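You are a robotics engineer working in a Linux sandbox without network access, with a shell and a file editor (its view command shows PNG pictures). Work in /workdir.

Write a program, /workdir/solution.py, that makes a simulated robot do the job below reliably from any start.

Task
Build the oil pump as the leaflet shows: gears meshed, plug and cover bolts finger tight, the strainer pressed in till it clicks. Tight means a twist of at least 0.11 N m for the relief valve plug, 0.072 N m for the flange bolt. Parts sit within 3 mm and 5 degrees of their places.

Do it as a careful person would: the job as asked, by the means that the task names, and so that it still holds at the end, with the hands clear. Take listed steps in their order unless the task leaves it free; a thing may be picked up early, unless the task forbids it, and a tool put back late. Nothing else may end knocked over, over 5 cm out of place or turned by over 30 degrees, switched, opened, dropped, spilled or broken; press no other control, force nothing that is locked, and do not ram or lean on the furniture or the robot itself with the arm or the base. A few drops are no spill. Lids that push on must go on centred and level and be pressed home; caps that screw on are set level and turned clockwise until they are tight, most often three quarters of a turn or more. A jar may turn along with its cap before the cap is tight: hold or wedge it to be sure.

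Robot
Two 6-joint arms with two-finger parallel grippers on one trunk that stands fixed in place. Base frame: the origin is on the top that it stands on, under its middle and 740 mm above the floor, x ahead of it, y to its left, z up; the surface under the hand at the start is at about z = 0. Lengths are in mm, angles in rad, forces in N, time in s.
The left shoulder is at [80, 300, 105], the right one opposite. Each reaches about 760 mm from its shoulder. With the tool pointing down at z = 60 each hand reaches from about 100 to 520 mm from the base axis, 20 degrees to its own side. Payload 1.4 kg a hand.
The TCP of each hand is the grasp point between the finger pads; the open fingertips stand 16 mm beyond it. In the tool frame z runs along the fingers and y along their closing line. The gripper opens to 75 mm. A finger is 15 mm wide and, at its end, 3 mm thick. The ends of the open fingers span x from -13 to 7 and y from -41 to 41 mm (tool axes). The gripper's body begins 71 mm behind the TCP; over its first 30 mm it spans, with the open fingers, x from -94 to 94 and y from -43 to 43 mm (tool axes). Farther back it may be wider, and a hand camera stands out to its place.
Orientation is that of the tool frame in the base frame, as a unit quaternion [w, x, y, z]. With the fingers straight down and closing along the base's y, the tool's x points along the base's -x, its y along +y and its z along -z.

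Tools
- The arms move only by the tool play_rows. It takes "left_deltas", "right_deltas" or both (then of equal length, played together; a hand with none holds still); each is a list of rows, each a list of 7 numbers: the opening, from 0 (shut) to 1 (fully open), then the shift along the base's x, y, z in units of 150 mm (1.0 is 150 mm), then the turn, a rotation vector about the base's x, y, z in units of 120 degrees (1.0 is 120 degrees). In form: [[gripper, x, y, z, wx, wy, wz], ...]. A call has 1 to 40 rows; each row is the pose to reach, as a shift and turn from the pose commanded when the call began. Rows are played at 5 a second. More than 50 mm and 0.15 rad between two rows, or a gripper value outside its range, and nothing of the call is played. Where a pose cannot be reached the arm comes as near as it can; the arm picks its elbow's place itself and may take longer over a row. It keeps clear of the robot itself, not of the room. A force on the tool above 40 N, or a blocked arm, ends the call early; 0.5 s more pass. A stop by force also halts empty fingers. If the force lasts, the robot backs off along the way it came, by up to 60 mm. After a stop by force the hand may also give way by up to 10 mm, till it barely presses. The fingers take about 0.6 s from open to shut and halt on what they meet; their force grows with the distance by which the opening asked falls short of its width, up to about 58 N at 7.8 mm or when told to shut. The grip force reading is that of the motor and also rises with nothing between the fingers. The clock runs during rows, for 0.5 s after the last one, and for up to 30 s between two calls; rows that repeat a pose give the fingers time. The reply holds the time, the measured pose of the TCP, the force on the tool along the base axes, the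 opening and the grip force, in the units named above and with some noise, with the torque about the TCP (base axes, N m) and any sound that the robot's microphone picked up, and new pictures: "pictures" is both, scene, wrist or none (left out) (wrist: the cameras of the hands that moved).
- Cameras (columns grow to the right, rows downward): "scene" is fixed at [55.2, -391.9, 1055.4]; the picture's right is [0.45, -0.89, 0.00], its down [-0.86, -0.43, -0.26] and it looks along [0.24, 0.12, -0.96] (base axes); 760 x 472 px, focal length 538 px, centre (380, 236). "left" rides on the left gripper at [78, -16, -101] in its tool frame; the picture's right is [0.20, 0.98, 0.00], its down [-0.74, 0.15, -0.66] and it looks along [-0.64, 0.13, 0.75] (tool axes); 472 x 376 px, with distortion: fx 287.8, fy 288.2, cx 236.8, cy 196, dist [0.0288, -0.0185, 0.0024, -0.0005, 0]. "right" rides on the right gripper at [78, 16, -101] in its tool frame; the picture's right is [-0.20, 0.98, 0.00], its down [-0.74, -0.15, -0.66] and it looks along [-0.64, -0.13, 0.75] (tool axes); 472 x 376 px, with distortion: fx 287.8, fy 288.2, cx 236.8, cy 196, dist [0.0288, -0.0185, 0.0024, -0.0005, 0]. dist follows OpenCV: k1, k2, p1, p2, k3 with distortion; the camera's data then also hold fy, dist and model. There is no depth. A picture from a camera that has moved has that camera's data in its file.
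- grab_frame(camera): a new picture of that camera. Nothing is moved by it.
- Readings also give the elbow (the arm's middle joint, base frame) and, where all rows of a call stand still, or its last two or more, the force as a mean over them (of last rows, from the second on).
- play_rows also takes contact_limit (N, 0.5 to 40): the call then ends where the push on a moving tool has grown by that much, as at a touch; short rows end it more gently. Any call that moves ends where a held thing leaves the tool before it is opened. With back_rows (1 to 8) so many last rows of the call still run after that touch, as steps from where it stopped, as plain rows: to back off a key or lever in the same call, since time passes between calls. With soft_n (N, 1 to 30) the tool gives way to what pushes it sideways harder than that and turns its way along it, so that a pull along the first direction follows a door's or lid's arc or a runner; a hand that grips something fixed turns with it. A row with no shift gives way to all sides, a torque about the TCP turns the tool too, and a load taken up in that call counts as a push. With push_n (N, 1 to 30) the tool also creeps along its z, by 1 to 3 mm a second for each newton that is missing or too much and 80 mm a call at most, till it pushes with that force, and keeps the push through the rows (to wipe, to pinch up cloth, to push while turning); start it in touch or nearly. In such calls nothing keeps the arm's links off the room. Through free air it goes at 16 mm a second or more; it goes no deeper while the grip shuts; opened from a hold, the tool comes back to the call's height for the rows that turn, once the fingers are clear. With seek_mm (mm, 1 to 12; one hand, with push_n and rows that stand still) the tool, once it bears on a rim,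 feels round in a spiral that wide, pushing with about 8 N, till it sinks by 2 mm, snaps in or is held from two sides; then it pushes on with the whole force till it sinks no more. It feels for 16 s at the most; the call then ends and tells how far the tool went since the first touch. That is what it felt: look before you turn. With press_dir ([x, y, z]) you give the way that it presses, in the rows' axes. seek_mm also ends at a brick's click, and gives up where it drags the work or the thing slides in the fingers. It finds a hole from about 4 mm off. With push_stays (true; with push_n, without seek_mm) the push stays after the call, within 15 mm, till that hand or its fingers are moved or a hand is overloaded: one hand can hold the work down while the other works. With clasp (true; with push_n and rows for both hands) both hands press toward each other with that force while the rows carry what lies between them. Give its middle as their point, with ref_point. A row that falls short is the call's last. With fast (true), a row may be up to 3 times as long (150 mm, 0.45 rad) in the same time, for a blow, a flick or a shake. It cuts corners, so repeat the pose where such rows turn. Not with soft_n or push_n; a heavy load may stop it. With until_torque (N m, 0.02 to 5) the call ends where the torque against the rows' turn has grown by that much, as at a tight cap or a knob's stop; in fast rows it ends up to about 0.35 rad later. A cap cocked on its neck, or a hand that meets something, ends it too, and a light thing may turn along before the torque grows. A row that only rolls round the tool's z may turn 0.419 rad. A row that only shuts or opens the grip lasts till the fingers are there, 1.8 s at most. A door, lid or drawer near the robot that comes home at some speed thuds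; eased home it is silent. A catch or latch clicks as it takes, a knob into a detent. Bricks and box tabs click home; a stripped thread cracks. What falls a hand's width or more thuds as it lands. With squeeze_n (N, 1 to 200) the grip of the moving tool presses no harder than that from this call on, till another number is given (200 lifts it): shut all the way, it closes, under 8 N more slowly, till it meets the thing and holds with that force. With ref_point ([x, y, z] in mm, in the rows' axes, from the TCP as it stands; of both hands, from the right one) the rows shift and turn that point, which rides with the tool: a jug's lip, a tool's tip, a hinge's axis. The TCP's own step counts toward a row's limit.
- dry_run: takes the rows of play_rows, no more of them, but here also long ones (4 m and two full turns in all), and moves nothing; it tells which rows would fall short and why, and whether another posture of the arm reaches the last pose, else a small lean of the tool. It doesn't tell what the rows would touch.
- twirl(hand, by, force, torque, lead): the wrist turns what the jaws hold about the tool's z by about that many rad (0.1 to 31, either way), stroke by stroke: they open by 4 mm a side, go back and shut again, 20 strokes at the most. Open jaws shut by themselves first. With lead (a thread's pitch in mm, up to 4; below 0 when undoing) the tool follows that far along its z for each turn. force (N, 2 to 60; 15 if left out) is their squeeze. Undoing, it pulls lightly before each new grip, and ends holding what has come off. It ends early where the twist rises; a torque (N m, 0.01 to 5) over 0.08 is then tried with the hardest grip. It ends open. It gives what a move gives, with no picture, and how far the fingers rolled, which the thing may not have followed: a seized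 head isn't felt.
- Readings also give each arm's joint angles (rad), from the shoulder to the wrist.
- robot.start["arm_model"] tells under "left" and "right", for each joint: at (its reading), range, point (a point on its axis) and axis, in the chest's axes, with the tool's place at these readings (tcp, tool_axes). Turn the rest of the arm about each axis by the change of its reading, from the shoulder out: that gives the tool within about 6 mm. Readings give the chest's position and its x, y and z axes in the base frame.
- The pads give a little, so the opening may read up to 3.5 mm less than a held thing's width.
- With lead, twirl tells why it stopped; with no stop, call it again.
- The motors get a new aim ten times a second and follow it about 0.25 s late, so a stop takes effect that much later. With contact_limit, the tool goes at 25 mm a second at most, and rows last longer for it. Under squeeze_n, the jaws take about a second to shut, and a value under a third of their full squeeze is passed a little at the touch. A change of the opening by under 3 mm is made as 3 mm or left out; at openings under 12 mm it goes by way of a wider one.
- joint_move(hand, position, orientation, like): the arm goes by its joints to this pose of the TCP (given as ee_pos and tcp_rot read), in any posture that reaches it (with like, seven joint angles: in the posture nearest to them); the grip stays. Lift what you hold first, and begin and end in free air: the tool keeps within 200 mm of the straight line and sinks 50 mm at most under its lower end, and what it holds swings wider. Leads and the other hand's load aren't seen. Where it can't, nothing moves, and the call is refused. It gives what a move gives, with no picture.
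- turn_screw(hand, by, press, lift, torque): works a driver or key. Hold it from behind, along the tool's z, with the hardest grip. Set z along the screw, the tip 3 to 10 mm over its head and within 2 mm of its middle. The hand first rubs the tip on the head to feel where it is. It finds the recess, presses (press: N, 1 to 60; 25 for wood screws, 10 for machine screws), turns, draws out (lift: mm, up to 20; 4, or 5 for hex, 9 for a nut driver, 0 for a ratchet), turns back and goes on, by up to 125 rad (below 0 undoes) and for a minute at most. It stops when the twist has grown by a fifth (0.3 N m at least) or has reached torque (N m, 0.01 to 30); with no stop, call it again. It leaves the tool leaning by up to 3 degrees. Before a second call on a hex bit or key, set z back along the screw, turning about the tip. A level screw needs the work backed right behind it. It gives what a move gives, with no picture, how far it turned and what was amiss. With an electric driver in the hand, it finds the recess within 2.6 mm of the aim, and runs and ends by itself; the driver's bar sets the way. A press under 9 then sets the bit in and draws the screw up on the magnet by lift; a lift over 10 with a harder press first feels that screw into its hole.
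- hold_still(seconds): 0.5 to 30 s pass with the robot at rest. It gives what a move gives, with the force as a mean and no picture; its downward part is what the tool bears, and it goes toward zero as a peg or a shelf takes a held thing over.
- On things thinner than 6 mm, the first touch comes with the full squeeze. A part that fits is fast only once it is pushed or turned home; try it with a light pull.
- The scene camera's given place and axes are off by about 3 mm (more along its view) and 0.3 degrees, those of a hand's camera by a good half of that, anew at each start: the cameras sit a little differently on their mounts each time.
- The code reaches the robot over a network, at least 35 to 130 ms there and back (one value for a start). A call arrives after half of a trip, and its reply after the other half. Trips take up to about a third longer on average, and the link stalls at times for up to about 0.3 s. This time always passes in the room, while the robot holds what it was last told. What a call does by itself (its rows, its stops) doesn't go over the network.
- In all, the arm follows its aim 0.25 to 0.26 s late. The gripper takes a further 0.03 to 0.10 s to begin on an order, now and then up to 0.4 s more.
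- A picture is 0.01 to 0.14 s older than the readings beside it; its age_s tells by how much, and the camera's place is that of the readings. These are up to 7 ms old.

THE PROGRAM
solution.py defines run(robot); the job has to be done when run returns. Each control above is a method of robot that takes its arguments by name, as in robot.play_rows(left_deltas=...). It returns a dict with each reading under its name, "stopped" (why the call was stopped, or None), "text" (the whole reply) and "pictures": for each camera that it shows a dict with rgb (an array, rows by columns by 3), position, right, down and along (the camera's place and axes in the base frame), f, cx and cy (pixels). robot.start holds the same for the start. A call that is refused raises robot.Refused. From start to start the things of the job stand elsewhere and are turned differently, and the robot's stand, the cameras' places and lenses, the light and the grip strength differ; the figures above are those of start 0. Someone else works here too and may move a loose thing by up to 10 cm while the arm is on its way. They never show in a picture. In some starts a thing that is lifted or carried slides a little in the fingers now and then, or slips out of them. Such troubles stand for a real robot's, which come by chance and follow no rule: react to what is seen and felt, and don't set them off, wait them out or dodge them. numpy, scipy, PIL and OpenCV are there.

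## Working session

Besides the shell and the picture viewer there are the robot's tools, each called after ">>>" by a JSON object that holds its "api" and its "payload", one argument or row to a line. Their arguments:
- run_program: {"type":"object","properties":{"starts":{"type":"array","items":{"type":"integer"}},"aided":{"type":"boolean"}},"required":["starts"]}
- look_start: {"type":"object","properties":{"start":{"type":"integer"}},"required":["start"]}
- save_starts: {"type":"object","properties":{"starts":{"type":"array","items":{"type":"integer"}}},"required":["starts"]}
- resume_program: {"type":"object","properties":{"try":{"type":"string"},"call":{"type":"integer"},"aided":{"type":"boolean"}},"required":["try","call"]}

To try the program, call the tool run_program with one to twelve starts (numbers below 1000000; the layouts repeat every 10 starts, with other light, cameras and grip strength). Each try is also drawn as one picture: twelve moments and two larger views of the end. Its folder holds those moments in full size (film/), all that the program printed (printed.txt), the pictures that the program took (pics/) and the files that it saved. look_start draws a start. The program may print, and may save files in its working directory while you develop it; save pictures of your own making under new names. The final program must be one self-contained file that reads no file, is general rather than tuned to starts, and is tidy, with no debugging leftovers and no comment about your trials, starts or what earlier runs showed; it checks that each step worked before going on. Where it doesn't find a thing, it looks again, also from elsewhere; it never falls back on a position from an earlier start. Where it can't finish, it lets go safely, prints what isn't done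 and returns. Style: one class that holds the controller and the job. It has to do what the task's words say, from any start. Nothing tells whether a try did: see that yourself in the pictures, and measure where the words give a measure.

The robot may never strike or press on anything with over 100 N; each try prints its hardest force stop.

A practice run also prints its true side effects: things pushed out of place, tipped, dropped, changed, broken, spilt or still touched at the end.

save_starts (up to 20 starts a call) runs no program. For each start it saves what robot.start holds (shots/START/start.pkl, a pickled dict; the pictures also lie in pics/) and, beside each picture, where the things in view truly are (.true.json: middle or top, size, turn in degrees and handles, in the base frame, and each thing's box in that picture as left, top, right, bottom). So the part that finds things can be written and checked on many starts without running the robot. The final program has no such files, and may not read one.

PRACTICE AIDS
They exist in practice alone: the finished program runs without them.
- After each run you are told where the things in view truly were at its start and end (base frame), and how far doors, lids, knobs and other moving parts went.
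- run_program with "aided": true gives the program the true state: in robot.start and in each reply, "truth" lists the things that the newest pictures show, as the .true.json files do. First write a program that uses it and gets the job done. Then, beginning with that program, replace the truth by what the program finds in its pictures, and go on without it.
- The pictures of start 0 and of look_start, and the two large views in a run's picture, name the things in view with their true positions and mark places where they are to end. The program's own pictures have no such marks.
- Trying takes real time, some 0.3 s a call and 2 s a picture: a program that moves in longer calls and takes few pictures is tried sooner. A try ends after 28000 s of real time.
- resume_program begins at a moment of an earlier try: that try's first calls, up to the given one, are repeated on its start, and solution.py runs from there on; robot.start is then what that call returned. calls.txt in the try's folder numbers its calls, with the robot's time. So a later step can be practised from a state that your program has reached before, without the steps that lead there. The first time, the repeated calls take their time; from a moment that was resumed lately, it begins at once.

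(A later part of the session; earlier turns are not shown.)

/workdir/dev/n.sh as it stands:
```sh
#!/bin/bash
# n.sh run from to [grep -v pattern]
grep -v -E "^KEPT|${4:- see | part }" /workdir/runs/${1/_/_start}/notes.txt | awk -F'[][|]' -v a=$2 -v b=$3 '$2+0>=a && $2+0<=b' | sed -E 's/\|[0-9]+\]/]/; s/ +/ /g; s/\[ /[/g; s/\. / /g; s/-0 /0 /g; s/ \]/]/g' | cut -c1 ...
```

>>> {"api": "run_program", "payload": {
  "starts": [267,274,261,265,275,247,221,225,266,235,210,232],
  "aided": true
}}

```text
start 267: the program ran to its end; ended at 1803 s after 520 calls; force stops 0; side effects: none; picture: runs/037_start267/film.png
truly, at the start (base frame, mm): idler spindle middle [185.0, 42.0, 30.0], turned -46.0 degrees; drive gear middle [147.0, 82.0, 33.0], turned -46.0 degrees; idler gear middle [327.0, 22.0, 13.0], turned -53.0 degrees; relief plunger middle [220.0, 6.0, 25.0], turned -46.0 degrees; relief spring middle [178.0, -34.0, 25.0], turned -46.0 degrees; pump cover middle [633.0, -158.0, 13.0], turned -59.0 degrees; dowel middle [105.0, 42.0, 24.0], turned -46.0 degrees; dowel middle [140.0, 6.0, 24.0], turned -46.0 degrees; relief valve plug middle [439.0, -348.0, 27.0], turned -37.0 degrees; oil strainer middle [504.0, -401.0, 44.0], turned -37.0 degrees; flange bolt middle [395.0, -388.0, 25.0], turned -37.0 degrees; flange bolt middle [427.0, -412.0, 25.0], turned -20.0 degrees; flange bolt middle [459.0, -436.0, 25.0], turned -3.0 degrees; flange bolt middle [491.0, -460.0, 25.0], turned 14.0 degrees; bolt block middle [463.0, -398.0, 11.0], turned -37.0 degrees; pump leaflet middle [498.0, 132.0, 133.0], turned -39.0 degrees
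truly, at the end (base frame, mm): pump cover middle [364.0, -152.0, 85.0], turned -45.0 degrees; dowel middle [399.0, -143.0, 70.0], turned -89.0 degrees; relief valve plug middle [422.0, -210.0, 74.0], turned -40.0 degrees; oil strainer middle [353.0, -163.0, 119.0], turned -3.0 degrees; flange bolt middle [412.0, -161.0, 77.0], turned -104.0 degrees; flange bolt middle [316.0, -144.0, 77.0], turned -24.0 degrees; flange bolt middle [373.0, -200.0, 77.0], turned 95.0 degrees; flange bolt middle [356.0, -104.0, 77.0], turned 35.0 degrees; bolt block middle [466.0, -399.0, 11.0], turned -37.0 degrees; wide parts block middle [162.0, 28.0, 11.0], turned -47.0 degrees; pump leaflet middle [498.0, 132.0, 133.0], turned -39.0 degrees
END 1803.0

start 274: the program ran to its end; ended at 1769 s after 542 calls; force stops 0; side effects: none; picture: runs/037_start274/film.png
truly, at the start (base frame, mm): idler spindle middle [199.0, -149.0, 30.0], turned -64.0 degrees; drive gear middle [175.0, -100.0, 33.0], turned -64.0 degrees; idler gear middle [404.0, 150.0, 13.0], turned -44.0 degrees; relief plunger middle [221.0, -194.0, 25.0], turned -64.0 degrees; pump cover middle [588.0, -193.0, 13.0], turned -51.0 degrees; relief valve plug middle [421.0, -359.0, 27.0], turned -27.0 degrees; oil strainer middle [495.0, -399.0, 44.0], turned -27.0 degrees; flange bolt middle [386.0, -406.0, 25.0], turned -27.0 degrees; flange bolt middle [422.0, -424.0, 25.0], turned -10.0 degrees; flange bolt middle [457.0, -442.0, 25.0], turned 7.0 degrees; flange bolt middle [493.0, -460.0, 25.0], turned 24.0 degrees; bolt block middle [454.0, -403.0, 11.0], turned -27.0 degrees; wide parts block middle [172.0, -157.0, 11.0], turned -64.0 degrees; pump leaflet middle [623.0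, 4.0, 133.0], turned -46.0 degrees
truly, at the end (base frame, mm): idler gear middle [375.0, -164.0, 59.0], turned -67.0 degrees; pump cover middle [364.0, -152.0, 85.0], turned -45.0 degrees; dowel middle [399.0, -143.0, 70.0], turned -123.0 degrees; relief valve plug middle [422.0, -210.0, 74.0], turned -40.0 degrees; oil strainer middle [353.0, -164.0, 119.0], turned 11.0 degrees; flange bolt middle [412.0, -161.0, 77.0], turned -103.0 degrees; flange bolt middle [316.0, -144.0, 77.0], turned 37.0 degrees; flange bolt middle [373.0, -200.0, 77.0], turned 79.0 degrees; flange bolt middle [356.0, -104.0, 77.0], turned 80.0 degrees; bolt block middle [456.0, -404.0, 11.0], turned -26.0 degrees; wide parts block middle [172.0, -156.0, 11.0], turned -64.0 degrees
END 1768.8

start 261: the program ran to its end; ended at 1790 s after 525 calls; force stops 0; side effects: none; picture: runs/037_start261/film.png
truly, at the start (base frame, mm): idler spindle middle [192.0, -140.0, 30.0], turned -70.0 degrees; drive gear middle [173.0, -88.0, 33.0], turned -70.0 degrees; idler gear middle [254.0, 32.0, 13.0], turned -20.0 degrees; relief plunger middle [209.0, -187.0, 25.0], turned -70.0 degrees; relief spring middle [155.0, -207.0, 25.0], turned -70.0 degrees; pump cover middle [553.0, -171.0, 13.0], turned -40.0 degrees; dowel middle [118.0, -108.0, 24.0], turned -70.0 degrees; dowel middle [136.0, -155.0, 24.0], turned -70.0 degrees; relief valve plug middle [515.0, -346.0, 27.0], turned -39.0 degrees; oil strainer middle [579.0, -402.0, 44.0], turned -39.0 degrees; flange bolt middle [471.0, -385.0, 25.0], turned -39.0 degrees; flange bolt middle [502.0, -410.0, 25.0], turned -22.0 degrees; flange bolt middle [533.0, -435.0, 25.0], turned -5.0 degrees; flange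 bolt middle [564.0, -460.0, 25.0], turned 12.0 degrees; pump leaflet middle [600.0, 26.0, 133.0], turned -42.0 degrees; wide parts block middle [164.0, -145.0, 11.0], turned -70.0 degrees
truly, at the end (base frame, mm): pump cover middle [364.0, -152.0, 85.0], turned -45.0 degrees; relief valve plug middle [422.0, -210.0, 74.0], turned -40.0 degrees; oil strainer middle [353.0, -163.0, 119.0], turned -10.0 degrees; flange bolt middle [412.0, -161.0, 77.0], turned -38.0 degrees; flange bolt middle [373.0, -200.0, 77.0], turned -111.0 degrees; wide parts block middle [165.0, -144.0, 11.0], turned -70.0 degrees; bolt block middle [540.0, -398.0, 11.0], turned -38.0 degrees
END 1789.7

start 265: the program ran to its end; ended at 2055 s after 586 calls; force stops 1, the hardest at 44 N; side effects: none; picture: runs/037_start265/film.png
truly, at the start (base frame, mm): idler spindle middle [172.0, -107.0, 30.0], turned -68.0 degrees; drive gear middle [152.0, -56.0, 33.0], turned -68.0 degrees; idler gear middle [248.0, 62.0, 13.0], turned -37.0 degrees; relief plunger middle [191.0, -153.0, 25.0], turned -68.0 degrees; relief spring middle [137.0, -175.0, 25.0], turned -68.0 degrees; pump cover middle [558.0, -288.0, 13.0], turned -15.0 degrees; dowel middle [98.0, -77.0, 24.0], turned -68.0 degrees; dowel middle [117.0, -124.0, 24.0], turned -68.0 degrees; relief valve plug middle [473.0, -403.0, 27.0], turned -41.0 degrees; oil strainer middle [535.0, -461.0, 44.0], turned -41.0 degrees; flange bolt middle [427.0, -441.0, 25.0], turned -41.0 degrees; flange bolt middle [457.0, -467.0, 25.0], turned -24.0 degrees; flange bolt middle [488.0, -493.0, 25.0], turned -7.0 degrees; flange bolt middle [518.0, -519.0, 25.0], turned 10.0 degrees; pump leaflet middle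 [585.0, 35.0, 133.0], turned -44.0 degrees; bolt block middle [494.0, -455.0, 11.0], turned -41.0 degrees
truly, at the end (base frame, mm): pump cover middle [364.0, -152.0, 85.0], turned -45.0 degrees; dowel middle [399.0, -143.0, 70.0], turned -47.0 degrees; relief valve plug middle [422.0, -210.0, 74.0], turned -8.0 degrees; oil strainer middle [352.0, -163.0, 119.0], turned 30.0 degrees; flange bolt middle [412.0, -161.0, 77.0], turned -26.0 degrees; flange bolt middle [373.0, -200.0, 77.0], turned -116.0 degrees; bolt block middle [497.0, -457.0, 11.0], turned -40.0 degrees; wide parts block middle [145.0, -112.0, 11.0], turned -68.0 degrees
END 2054.5

start 275: the program ran to its end; ended at 1769 s after 521 calls; force stops 0; side effects: none; picture: runs/037_start275/film.png
truly, at the start (base frame, mm): idler spindle middle [172.0, -107.0, 30.0], turned -68.0 degrees; drive gear middle [152.0, -56.0, 33.0], turned -68.0 degrees; idler gear middle [248.0, 62.0, 13.0], turned -37.0 degrees; pump cover middle [558.0, -288.0, 13.0], turned -15.0 degrees; oil strainer middle [535.0, -461.0, 44.0], turned -41.0 degrees; flange bolt middle [457.0, -467.0, 25.0], turned -24.0 degrees; flange bolt middle [488.0, -493.0, 25.0], turned -7.0 degrees; flange bolt middle [518.0, -519.0, 25.0], turned 10.0 degrees; pump leaflet middle [585.0, 35.0, 133.0], turned -44.0 degrees; bolt block middle [494.0, -455.0, 11.0], turned -41.0 degrees; wide parts block middle [145.0, -113.0, 11.0], turned -68.0 degrees
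truly, at the end (base frame, mm): pump cover middle [364.0, -152.0, 85.0], turned -46.0 degrees; dowel middle [399.0, -143.0, 70.0], turned -50.0 degrees; relief valve plug middle [422.0, -210.0, 74.0], turned -40.0 degrees; oil strainer middle [353.0, -163.0, 119.0], turned 10.0 degrees; flange bolt middle [412.0, -161.0, 77.0], turned -41.0 degrees; flange bolt middle [373.0, -200.0, 77.0], turned -41.0 degrees; bolt block middle [495.0, -456.0, 11.0], turned -40.0 degrees; wide parts block middle [146.0, -112.0, 11.0], turned -68.0 degrees
END 1769.2

start 247: the program ran to its end; ended at 1873 s after 551 calls; force stops 0; side effects: none; picture: runs/037_start247/film.png
truly, at the start (base frame, mm): idler spindle middle [185.0, 42.0, 30.0], turned -46.0 degrees; drive gear middle [147.0, 82.0, 33.0], turned -46.0 degrees; idler gear middle [327.0, 22.0, 13.0], turned -53.0 degrees; relief plunger middle [220.0, 6.0, 25.0], turned -46.0 degrees; relief spring middle [178.0, -34.0, 25.0], turned -46.0 degrees; pump cover middle [633.0, -158.0, 13.0], turned -59.0 degrees; dowel middle [105.0, 42.0, 24.0], turned -46.0 degrees; dowel middle [140.0, 6.0, 24.0], turned -46.0 degrees; relief valve plug middle [439.0, -348.0, 27.0], turned -37.0 degrees; oil strainer middle [504.0, -401.0, 44.0], turned -37.0 degrees; flange bolt middle [395.0, -388.0, 25.0], turned -37.0 degrees; flange bolt middle [427.0, -412.0, 25.0], turned -20.0 degrees; flange bolt middle [459.0, -436.0, 25.0], turned -3.0 degrees; flange bolt middle [491.0, -460.0, 25.0], turned 14.0 degrees; bolt block middle [463.0, -398.0, 11.0], turned -37.0 degrees; pump leaflet middle [498.0, 132.0, 133.0], turned -39.0 degrees
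truly, at the end (base frame, mm): pump cover middle [364.0, -152.0, 85.0], turned -45.0 degrees; dowel middle [399.0, -143.0, 70.0], turned -147.0 degrees; relief valve plug middle [422.0, -210.0, 74.0], turned -100.0 degrees; oil strainer middle [353.0, -163.0, 119.0], turned -7.0 degrees; flange bolt middle [412.0, -161.0, 77.0], turned -38.0 degrees; flange bolt middle [316.0, -144.0, 77.0], turned -42.0 degrees; flange bolt middle [373.0, -200.0, 77.0], turned 125.0 degrees; flange bolt middle [356.0, -104.0, 77.0], turned 35.0 degrees; bolt block middle [465.0, -399.0, 11.0], turned -37.0 degrees; wide parts block middle [163.0, 28.0, 11.0], turned -47.0 degrees; pump leaflet middle [498.0, 132.0, 133.0], turned -39.0 degrees
END 1872.5

start 221: the program ran to its end; ended at 1812 s after 540 calls; force stops 0; side effects: none; picture: runs/037_start221/film.png
truly, at the start (base frame, mm): idler spindle middle [192.0, -140.0, 30.0], turned -70.0 degrees; drive gear middle [173.0, -88.0, 33.0], turned -70.0 degrees; idler gear middle [254.0, 32.0, 13.0], turned -20.0 degrees; relief plunger middle [209.0, -187.0, 25.0], turned -70.0 degrees; relief spring middle [155.0, -207.0, 25.0], turned -70.0 degrees; pump cover middle [553.0, -171.0, 13.0], turned -40.0 degrees; dowel middle [118.0, -108.0, 24.0], turned -70.0 degrees; dowel middle [136.0, -155.0, 24.0], turned -70.0 degrees; relief valve plug middle [515.0, -346.0, 27.0], turned -39.0 degrees; oil strainer middle [579.0, -402.0, 44.0], turned -39.0 degrees; flange bolt middle [471.0, -385.0, 25.0], turned -39.0 degrees; flange bolt middle [502.0, -410.0, 25.0], turned -22.0 degrees; flange bolt middle [533.0, -435.0, 25.0], turned -5.0 degrees; flange bolt middle [564.0, -460.0, 25.0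], turned 12.0 degrees; pump leaflet middle [600.0, 26.0, 133.0], turned -42.0 degrees; wide parts block middle [164.0, -145.0, 11.0], turned -70.0 degrees
truly, at the end (base frame, mm): pump cover middle [365.0, -152.0, 85.0], turned -45.0 degrees; relief valve plug middle [422.0, -210.0, 74.0], turned -54.0 degrees; oil strainer middle [353.0, -163.0, 119.0], turned -6.0 degrees; flange bolt middle [412.0, -161.0, 77.0], turned -114.0 degrees; flange bolt middle [316.0, -144.0, 77.0], turned -20.0 degrees; flange bolt middle [373.0, -200.0, 77.0], turned -40.0 degrees; flange bolt middle [356.0, -104.0, 77.0], turned 34.0 degrees; wide parts block middle [165.0, -144.0, 11.0], turned -70.0 degrees; bolt block middle [544.0, -399.0, 11.0], turned -37.0 degrees
END 1811.9

start 225: the program ran to its end; ended at 1724 s after 514 calls; force stops 0; side effects: none; picture: runs/037_start225/film.png
truly, at the start (base frame, mm): idler spindle middle [172.0, -107.0, 30.0], turned -68.0 degrees; drive gear middle [152.0, -56.0, 33.0], turned -68.0 degrees; idler gear middle [248.0, 62.0, 13.0], turned -37.0 degrees; relief plunger middle [191.0, -153.0, 25.0], turned -68.0 degrees; relief spring middle [137.0, -175.0, 25.0], turned -68.0 degrees; pump cover middle [558.0, -288.0, 13.0], turned -15.0 degrees; dowel middle [117.0, -124.0, 24.0], turned -68.0 degrees; relief valve plug middle [473.0, -403.0, 27.0], turned -41.0 degrees; oil strainer middle [535.0, -461.0, 44.0], turned -41.0 degrees; flange bolt middle [427.0, -441.0, 25.0], turned -41.0 degrees; flange bolt middle [457.0, -467.0, 25.0], turned -24.0 degrees; flange bolt middle [488.0, -493.0, 25.0], turned -7.0 degrees; flange bolt middle [518.0, -519.0, 25.0], turned 10.0 degrees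; pump leaflet middle [585.0, 35.0, 133.0], turned -44.0 degrees; bolt block middle [494.0, -455.0, 11.0], turned -41.0 degrees; wide parts block middle [145.0, -113.0, 11.0], turned -68.0 degrees
truly, at the end (base frame, mm): pump cover middle [364.0, -152.0, 85.0], turned -45.0 degrees; dowel middle [399.0, -143.0, 70.0], turned -38.0 degrees; relief valve plug middle [422.0, -210.0, 74.0], turned -39.0 degrees; oil strainer middle [353.0, -163.0, 119.0], turned 18.0 degrees; flange bolt middle [412.0, -161.0, 77.0], turned -43.0 degrees; flange bolt middle [316.0, -144.0, 77.0], turned 38.0 degrees; flange bolt middle [373.0, -200.0, 77.0], turned -104.0 degrees; flange bolt middle [356.0, -104.0, 77.0], turned 32.0 degrees; bolt block middle [497.0, -457.0, 11.0], turned -40.0 degrees; wide parts block middle [145.0, -111.0, 11.0], turned -68.0 degrees
END 1723.9

start 266: the program ran to its end; ended at 1766 s after 524 calls; force stops 0; side effects: none; picture: runs/037_start266/film.png
truly, at the start (base frame, mm): idler spindle middle [179.0, -110.0, 30.0], turned -40.0 degrees; drive gear middle [137.0, -74.0, 33.0], turned -40.0 degrees; idler gear middle [265.0, 89.0, 13.0], turned -16.0 degrees; relief plunger middle [217.0, -142.0, 25.0], turned -40.0 degrees; relief spring middle [180.0, -186.0, 25.0], turned -40.0 degrees; pump cover middle [589.0, -203.0, 13.0], turned -43.0 degrees; dowel middle [99.0, -119.0, 24.0], turned -40.0 degrees; dowel middle [138.0, -151.0, 24.0], turned -40.0 degrees; relief valve plug middle [448.0, -329.0, 27.0], turned -38.0 degrees; oil strainer middle [513.0, -385.0, 44.0], turned -38.0 degrees; flange bolt middle [404.0, -369.0, 25.0], turned -38.0 degrees; flange bolt middle [436.0, -393.0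, 25.0], turned -21.0 degrees; flange bolt middle [467.0, -418.0, 25.0], turned -4.0 degrees; flange bolt middle [498.0, -443.0, 25.0], turned 13.0 degrees; bolt block middle [472.0, -380.0, 11.0], turned -38.0 degrees; pump leaflet middle [547.0, 95.0, 133.0], turned -44.0 degrees
truly, at the end (base frame, mm): idler gear middle [376.0, -164.0, 59.0], turned -67.0 degrees; pump cover middle [364.0, -152.0, 85.0], turned -45.0 degrees; dowel middle [399.0, -143.0, 70.0], turned -47.0 degrees; relief valve plug middle [422.0, -210.0, 74.0], turned -104.0 degrees; oil strainer middle [353.0, -163.0, 119.0], turned -7.0 degrees; flange bolt middle [412.0, -161.0, 77.0], turned -43.0 degrees; flange bolt middle [373.0, -200.0, 77.0], turned 65.0 degrees; flange bolt middle [356.0, -104.0, 77.0], turned 36.0 degrees; bolt block middle [474.0, -381.0, 11.0], turned -38.0 degrees; wide parts block middle [157.0, -128.0, 11.0], turned -41.0 degrees; pump leaflet middle [547.0, 95.0, 133.0], turned -44.0 degrees
END 1766.0

start 235: the program ran to its end; ended at 1768 s after 521 calls; force stops 0; side effects: none; picture: runs/037_start235/film.png
truly, at the start (base frame, mm): idler spindle middle [172.0, -107.0, 30.0], turned -68.0 degrees; drive gear middle [152.0, -56.0, 33.0], turned -68.0 degrees; idler gear middle [248.0, 62.0, 13.0], turned -37.0 degrees; relief plunger middle [191.0, -153.0, 25.0], turned -68.0 degrees; relief spring middle [137.0, -175.0, 25.0], turned -68.0 degrees; pump cover middle [558.0, -288.0, 13.0], turned -15.0 degrees; relief valve plug middle [473.0, -403.0, 27.0], turned -41.0 degrees; oil strainer middle [535.0, -461.0, 44.0], turned -41.0 degrees; flange bolt middle [427.0, -441.0, 25.0], turned -41.0 degrees;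 flange bolt middle [457.0, -467.0, 25.0], turned -24.0 degrees; flange bolt middle [488.0, -493.0, 25.0], turned -7.0 degrees; flange bolt middle [518.0, -519.0, 25.0], turned 10.0 degrees; pump leaflet middle [585.0, 35.0, 133.0], turned -44.0 degrees; bolt block middle [494.0, -455.0, 11.0], turned -41.0 degrees; wide parts block middle [145.0, -113.0, 11.0], turned -68.0 degrees
truly, at the end (base frame, mm): pump cover middle [364.0, -152.0, 85.0], turned -45.0 degrees; dowel middle [399.0, -143.0, 70.0], turned -44.0 degrees; relief valve plug middle [422.0, -210.0, 74.0], turned -114.0 degrees; oil strainer middle [353.0, -163.0, 119.0], turned 19.0 degrees; flange bolt middle [412.0, -161.0, 77.0], turned -107.0 degrees; flange bolt middle [316.0, -144.0, 77.0], turned -24.0 degrees; flange bolt middle [373.0, -200.0, 77.0], turned -55.0 degrees; flange bolt middle [356.0, -104.0, 77.0], turned 35.0 degrees; bolt block middle [496.0, -456.0, 11.0], turned -40.0 degrees; wide parts block middle [145.0, -112.0, 11.0], turned -68.0 degrees
END 1768.3

start 210: the program ran to its end; ended at 1744 s after 523 calls; force stops 0; side effects: none; picture: runs/037_start210/film.png
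truly, at the start (base frame, mm): idler spindle middle [186.0, -94.0, 30.0], turned -53.0 degrees; drive gear middle [153.0, -50.0, 33.0], turned -53.0 degrees; idler gear middle [225.0, 8.0, 13.0], turned -65.0 degrees; relief plunger middle [216.0, -134.0, 25.0], turned -53.0 degrees; relief spring middle [170.0, -169.0, 25.0], turned -53.0 degrees; pump cover middle [601.0, -254.0, 13.0], turned -34.0 degrees; relief valve plug middle [411.0, -375.0, 27.0], turned -14.0 degrees; oil strainer middle [493.0, -398.0, 44.0], turned -14.0 degrees; flange bolt middle [387.0, -428.0, 25.0], turned -14.0 degrees; flange bolt middle [426.0, -438.0, 25.0], turned 3.0 degrees; flange bolt middle [465.0, -448.0, 25.0], turned 20.0 degrees; flange bolt middle [504.0, -457.0, 25.0], turned 37.0 degrees; bolt block middle [453.0, -411.0, 11.0], turned -14.0 degrees; pump leaflet middle [492.0, 84.0, 133.0], turned -46.0 degrees; wide parts block middle [161.0, -107.0, 11.0], turned -53.0 degrees
truly, at the end (base frame, mm): pump cover middle [364.0, -152.0, 85.0], turned -45.0 degrees; dowel middle [399.0, -143.0, 70.0], turned -34.0 degrees; relief valve plug middle [422.0, -210.0, 74.0], turned -75.0 degrees; oil strainer middle [353.0, -164.0, 119.0], turned 20.0 degrees; flange bolt middle [412.0, -161.0, 77.0], turned 36.0 degrees; flange bolt middle [316.0, -144.0, 77.0], turned 14.0 degrees; flange bolt middle [373.0, -200.0, 77.0], turned -177.0 degrees; flange bolt middle [356.0, -104.0, 77.0], turned 51.0 degrees; bolt block middle [455.0, -412.0, 11.0], turned -13.0 degrees; wide parts block middle [161.0, -106.0, 11.0], turned -54.0 degrees; pump leaflet middle [492.0, 84.0, 133.0], turned -46.0 degrees
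END 1743.8

start 232: the program ran to its end; ended at 1778 s after 531 calls; force stops 0; side effects: none; picture: runs/037_start232/film.png
truly, at the start (base frame, mm): idler spindle middle [203.0, -118.0, 30.0], turned -75.0 degrees; idler gear middle [276.0, 128.0, 13.0], turned -54.0 degrees; relief plunger middle [216.0, -166.0, 25.0], turned -75.0 degrees; relief spring middle [160.0, -181.0, 25.0], turned -75.0 degrees; pump cover middle [642.0, -222.0, 13.0], turned -42.0 degrees; dowel middle [133.0, -80.0, 24.0], turned -75.0 degrees; dowel middle [146.0, -128.0, 24.0], turned -75.0 degrees; relief valve plug middle [440.0, -353.0, 27.0], turned -29.0 degrees; oil strainer middle [513.0, -397.0, 44.0], turned -29.0 degrees; flange bolt middle [403.0, -399.0, 25.0], turned -29.0 degrees; flange bolt middle [438.0, -419.0, 25.0], turned -12.0 degrees; flange bolt middle [473.0, -438.0, 25.0], turned 5.0 degrees; flange bolt middle [508.0, -457.0, 25.0], turned 22.0 degrees; bolt block middle [472.0, -399.0, 11.0], turned -29.0 degrees; pump leaflet middle [532.0, 93.0, 133.0], turned -47.0 degrees; wide parts block middle [175.0, -120.0, 11.0], turned -75.0 degrees
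truly, at the end (base frame, mm): idler gear middle [376.0, -163.0, 59.0], turned -113.0 degrees; pump cover middle [364.0, -153.0, 85.0], turned -45.0 degrees; dowel middle [399.0, -143.0, 70.0], turned -123.0 degrees; relief valve plug middle [422.0, -210.0, 74.0], turned -40.0 degrees; oil strainer middle [352.0, -164.0, 119.0], turned 10.0 degrees; flange bolt middle [412.0, -161.0, 77.0], turned -23.0 degrees; flange bolt middle [373.0, -200.0, 77.0], turned 80.0 degrees; bolt block middle [474.0, -400.0, 11.0], turned -27.0 degrees; wide parts block middle [175.0, -119.0, 11.0], turned -75.0 degrees; pump leaflet middle [532.0, 93.0, 133.0], turned -47.0 degrees
END 1778.1
```

```bash
cd /workdir/dev; python3 st.py 037 | cut -c1-260; python3 t48.py 037 | grep -v "^shut\|^source" | cut -c1-130; grep -h " bore " ../runs/037_*/notes.txt | awk '{printf "%s/%s ",$3,$4}'
```

```text
210 14str:h3s5 | k [11, 13, 13, 13, 13] 52 36 34 35 39 | 533idlS62/62 99!plug is lost 1627dowS50/65 1788dowS46/38 1798dowS52/42
221 1spi:h6s4 4plu:h3s3 14str:h1s5 | k [11, 13, 13, 13, 13] 44 36 38 36 37 | 231spiS49/68 301spiS63/82 593idlS44/71 20910bolS54/53 21010bolS54/66
225 14str:h2s5 | k [11, 13, 13, 13, 13] 40 38 40 36 41 | 1607dowS55/64 1728dowS62/63
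232 14str:h3s4 | k [11, 13, 13, 13, 13] 62 36 36 36 33 | 1687dowS69/73 1697dowS65/70
235 14str:h1s4 | k [11, 13, 13, 13, 13] 50 44 42 37 35 | 1647dowS47/55 1768dowS59/70 1778dowS53/16
247 8dow:h6s2 11bol:h5s2 14str:h1s5 | k [11, 13, 13, 13, 13] 44 38 39 35 35 | 1697dowS48/60 1707dowS51/52 1717dowS49/51 1818dowS55/80 1838dowS53/59 1858dowS48/75
261 14str:h5s7 | k [11, 13, 13, 13, 13] 28 37 42 38 37 | 1587dowS57/74
265 14str:h2s4 | k [11, 13, 13, 13, 13] 41 34 34 35 35 | 93!plug is lost 102!hand met something 1316pluS46/44 1326pluS42/44 1336pluS40/36 1977dowS55/54 2118dowS57/65 2138dowS57/61 544!strainer is lost
266 14str:h2s5 | k [11, 13, 13, 13, 13] 69 38 34 42 37 | 1617dowS53/66 179!cover has moved
267 14str:h1s4 | k [11, 13, 13, 13, 13] 50 38 41 35 34 | 372driS33/77
274 14str:h1s4 | k [11, 13, 13, 13, 13] 49 35 38 37 36 | 44MOVED 44!idler gear is 1887dowS68/66 2008dowS57/65
275 14str:h6s8 | k [11, 13, 13, 13, 13] 67 42 34 39 34 | 1667dowS42/52 1788dowS42/38
found bolt block 12 med 0.66 max 0.69 0.59@37_210 0.62@37_247 0.64@37_274 0.66@37_261
found cover 12 med 0.92 max 0.95 0.88@37_210 0.88@37_275 0.9@37_247 0.91@37_221
found idler gear 12 med 0.89 max 0.93 0.81@37_274 0.87@37_265 0.88@37_221 0.88@37_267
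found leaflet 12 med 1.0 max 1.0 0.93@37_210 0.96@37_235 0.97@37_261 0.97@37_266
found parts block 12 med 0.82 max 0.86 0.77@37_210 0.78@37_247 0.78@37_261 0.78@37_265
found pump 12 med 0.99 max 1.0 0.91@37_210 0.97@37_247 0.98@37_221 0.98@37_235
seated bolt 48 med 0.96 max 1.07 0.74@37_210:364 0.77@37_210:437 0.8@37_210:288 0.82@37_210:211
seated cover 12 med 0.93 max 1.0 0.73@37_221:201 0.76@37_274:218 0.86@37_266:195 0.89@37_247:206
seated dowel 24 med 0.8 max 0.93 0.67@37_210:168 0.68@37_210:182 0.69@37_247:174 0.69@37_261:163
seated drive gear 12 med 0.85 max 0.89 0.81@37_210:45 0.84@37_225:44 0.84@37_247:47 0.84@37_261:42
seated idler gear 12 med 0.84 max 0.91 0.74@37_210:58 0.75@37_247:60 0.79@37_221:64 0.84@37_225:57
seated plug 12 med 0.77 max 0.88 0.53@37_210:99 0.7@37_261:99 0.73@37_235:104 0.75@37_267:101
seated spindle 12 med 0.82 max 0.87 0.66@37_221:36 0.72@37_210:31 0.77@37_247:32 0.79@37_261:29
seated strainer 12 med 0.66 max 0.73 0.51@37_275:518 0.55@37_221:537 0.59@37_247:548 0.6@37_235:518
see bolt block 217 med 0.7 max 0.91 0.55@37_210:88 0.55@37_221:525 0.57@37_210:430 0.57@37_247:92
see cover 38 med 0.98 max 1.11 0.32@37_266:179 0.91@37_235:188 0.92@37_247:197 0.93@37_247:193
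see idler gear 40 med 1.06 max 1.12 0.29@37_274:44 0.84@37_274:51 0.84@37_274:53 0.99@37_210:50
see parts block 217 med 0.86 max 0.98 0.0@37_210:46 0.65@37_210:17 0.67@37_210:63 0.67@37_247:65
see plug 3 med 0.71 max 0.79 0.62@37_265:129 0.71@37_265:127 0.79@37_265:125
see pump 1701 med 0.8 max 0.99 0.48@37_247:461 0.5@37_247:460 0.51@37_221:449 0.51@37_221:451
see strainer 6 med 0.88 max 1.01 0.71@37_265:571 0.79@37_265:566 0.82@37_265:564 0.93@37_265:554
sightings 12 med 11.0 max 12 9@37_210 10@37_221 10@37_232 10@37_261
1.2924498/0.09 1.1915394/0.38 1.3768308/0.49 1.1993967/0.28 1.2326281/0.28 1.1289194/0.32 1.2949061/0.46 1.1661372/0.42 1.3426385/0.44 1.1368074/0.33 1.3705748/0.69 1.1260061/0.32 1.3343798/0.19 1.2346175/0.42 1.0535165/0.19 1.0453093/0.42 1.3750663/0.50 1.2526691/0.40 1.3888376/0.28 1.2379898/0.34 1.3174795/0.32 1.2275236/0.40 1.2256497/0.42 1.1513972/0.33 
```

```bash
cd /workdir/dev && ls && cat build.sh
```

```text
004_start0.pkl
004_start20.pkl
ba0.pkl
ba0.py
ba1.py
ba2.py
base.py
bl.py
build.sh
c1.py
c10.py
c11.py
c12.py
c13.py
c14.py
c15.py
c16.py
c17.py
c2.py
c3.py
c4.py
c5.py
c6.py
c7.py
c8.py
c9.py
cal.pkl
cv.py
devlog.py
e1.py
e2.py
e3.py
e4.py
ed.py
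em0.py
em1.py
fing0.py
fing1.py
fit2.py
fits.pkl
fitshape.py
fl.py
hv.py
kin.py
lib.py
m0_head.py
m1_shapes.py
m2_vision.py
m3_arm.py
m4_job.py
m5_run.py
m6_screw.py
m7_all.py
mos.py
n.sh
old
ov.py
plot.py
pm.py
pv.py
seestat.py
sm.sh
st.py
stats.py
t1.py
t10.py
t11.py
t12.py
t13.py
t14.py
t15.py
t16.py
t17.py
t18.py
t19.py
t2.py
t20.py
t21.py
t22.py
t23.py
t24.py
t25.py
t26.py
t27.py
t28.py
t29.py
t3.py
t30.py
t31.py
t32.py
t33.py
t34.py
t35.py
t36.py
t37.py
t38.py
t39.py
t4.py
t40.py
t41.py
t42.py
t43.py
t44.py
t45.py
t46.py
t47.py
t48.py
t49.py
t5.py
t50.py
t6.py
t7.py
t8.py
t9.py
tools.py
tr.py
x1.py
x10.py
x11.py
x12.py
x13.py
x14.py
x15.py
x16.py
x17.py
x18.py
x19.py
x2.py
x3.py
x4.py
x5.py
x6.py
x7.py
x8.py
x9.py
xh.py
#!/bin/sh
# usage: build.sh [dev footer files...]
cd /workdir/dev
if [ $# -eq 0 ]; then cat m[0-9]_*.py | grep -v '^ *self\.note(' | python3 -c "import sys; print(sys.stdin.read().replace('    def note(self, *what):\n        pass\n\n',''),end='')" > ../solution.py
else cat m[0-9]_*.py devlog.py "$@" > ../solution.py; fi
python3 -m py_compile ../solution.py
```

```bash
cd /workdir/dev && ./n.sh 037_265 88 135
```

```text
[90] shut 21.00 60.00 [-0.7 0.3 -1.1 0 -0.5 -0.4] T[473, -403] z[17, 37] y-41 t0
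 [93] STOP stopped in row 13 (right hand): the held thing left the tool; the commanded pose is now th
[93] TROUBLE the plug is lost
[96] spied 0 0.97 [450.5 -240.4 5.8 52.2 0] T[449, -230] z[8, 28] y23 t180
[97] closer 0.67 [452.4 -237.7 7.5 51.6 180] T[449, -230] z[8, 28] y23 t180
[100] pinned 0.98 [115.5 5.1 28.4 179.3] T[449, -230] z[8, 28] y23 t180
[101] grip plug -140.00 0 13 46.94 8.63 110.00
 [102] STOP stopped in row 38 (right hand): the force on the tool passed its limit at 44 N (the readin
[102] TROUBLE the hand met something
[105] spied 0 0.95 [453.6 -236.4 6.9 50.4 180] T[449, -230] z[8, 28] y23 t180
[106] closer 0.71 [452.8 -237.4 7 -7.6 180] T[449, -230] z[8, 28] y23 t180
[109] pinned 0.99 [115.5 5.2 28.3 179] T[449, -230] z[8, 28] y23 t180
[110] grip plug 150.00 0 17 48.52 3.53 110.00
[115] shut 23.10 59.90 [-0.8 0 0.7 -0.1 0.1 0.2] T[449, -230] z[8, 28] y23 t180
[123] spied 0 0.96 [315.1 -374.7 -1.6 -76.9 90] T[313, -371] z[-8, 30] y-166 t65
[124] closer 1.03 [314 -375.9 -0.2 117.2 70] T[313, -371] z[-8, 30] y-166 t65
[125] grip plug 30.00 0 22 14.39 4.20 False
[129] shut 23.90 60.00 [0.5 0.6 -0.4 0.1 -0.1 0.1] T[314, -371] z[-8, 30] y-167 t65
[131] SLID? 0.46 0.44
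[132] SLID? 0.42 0.44
[133] SLID? 0.40 0.36
[133] hover [0.8 -0.2 3 -0.3 -0.7 2.4] T[423, -210] z[74, 95] y17 t2
[134] sunk 2.50 [0.8 -1.2 0.1 -0.3 -0.5 0.7] [-3.7, -2.6, 2.3] T[422, -210] z[72, 92] y16 t0
```

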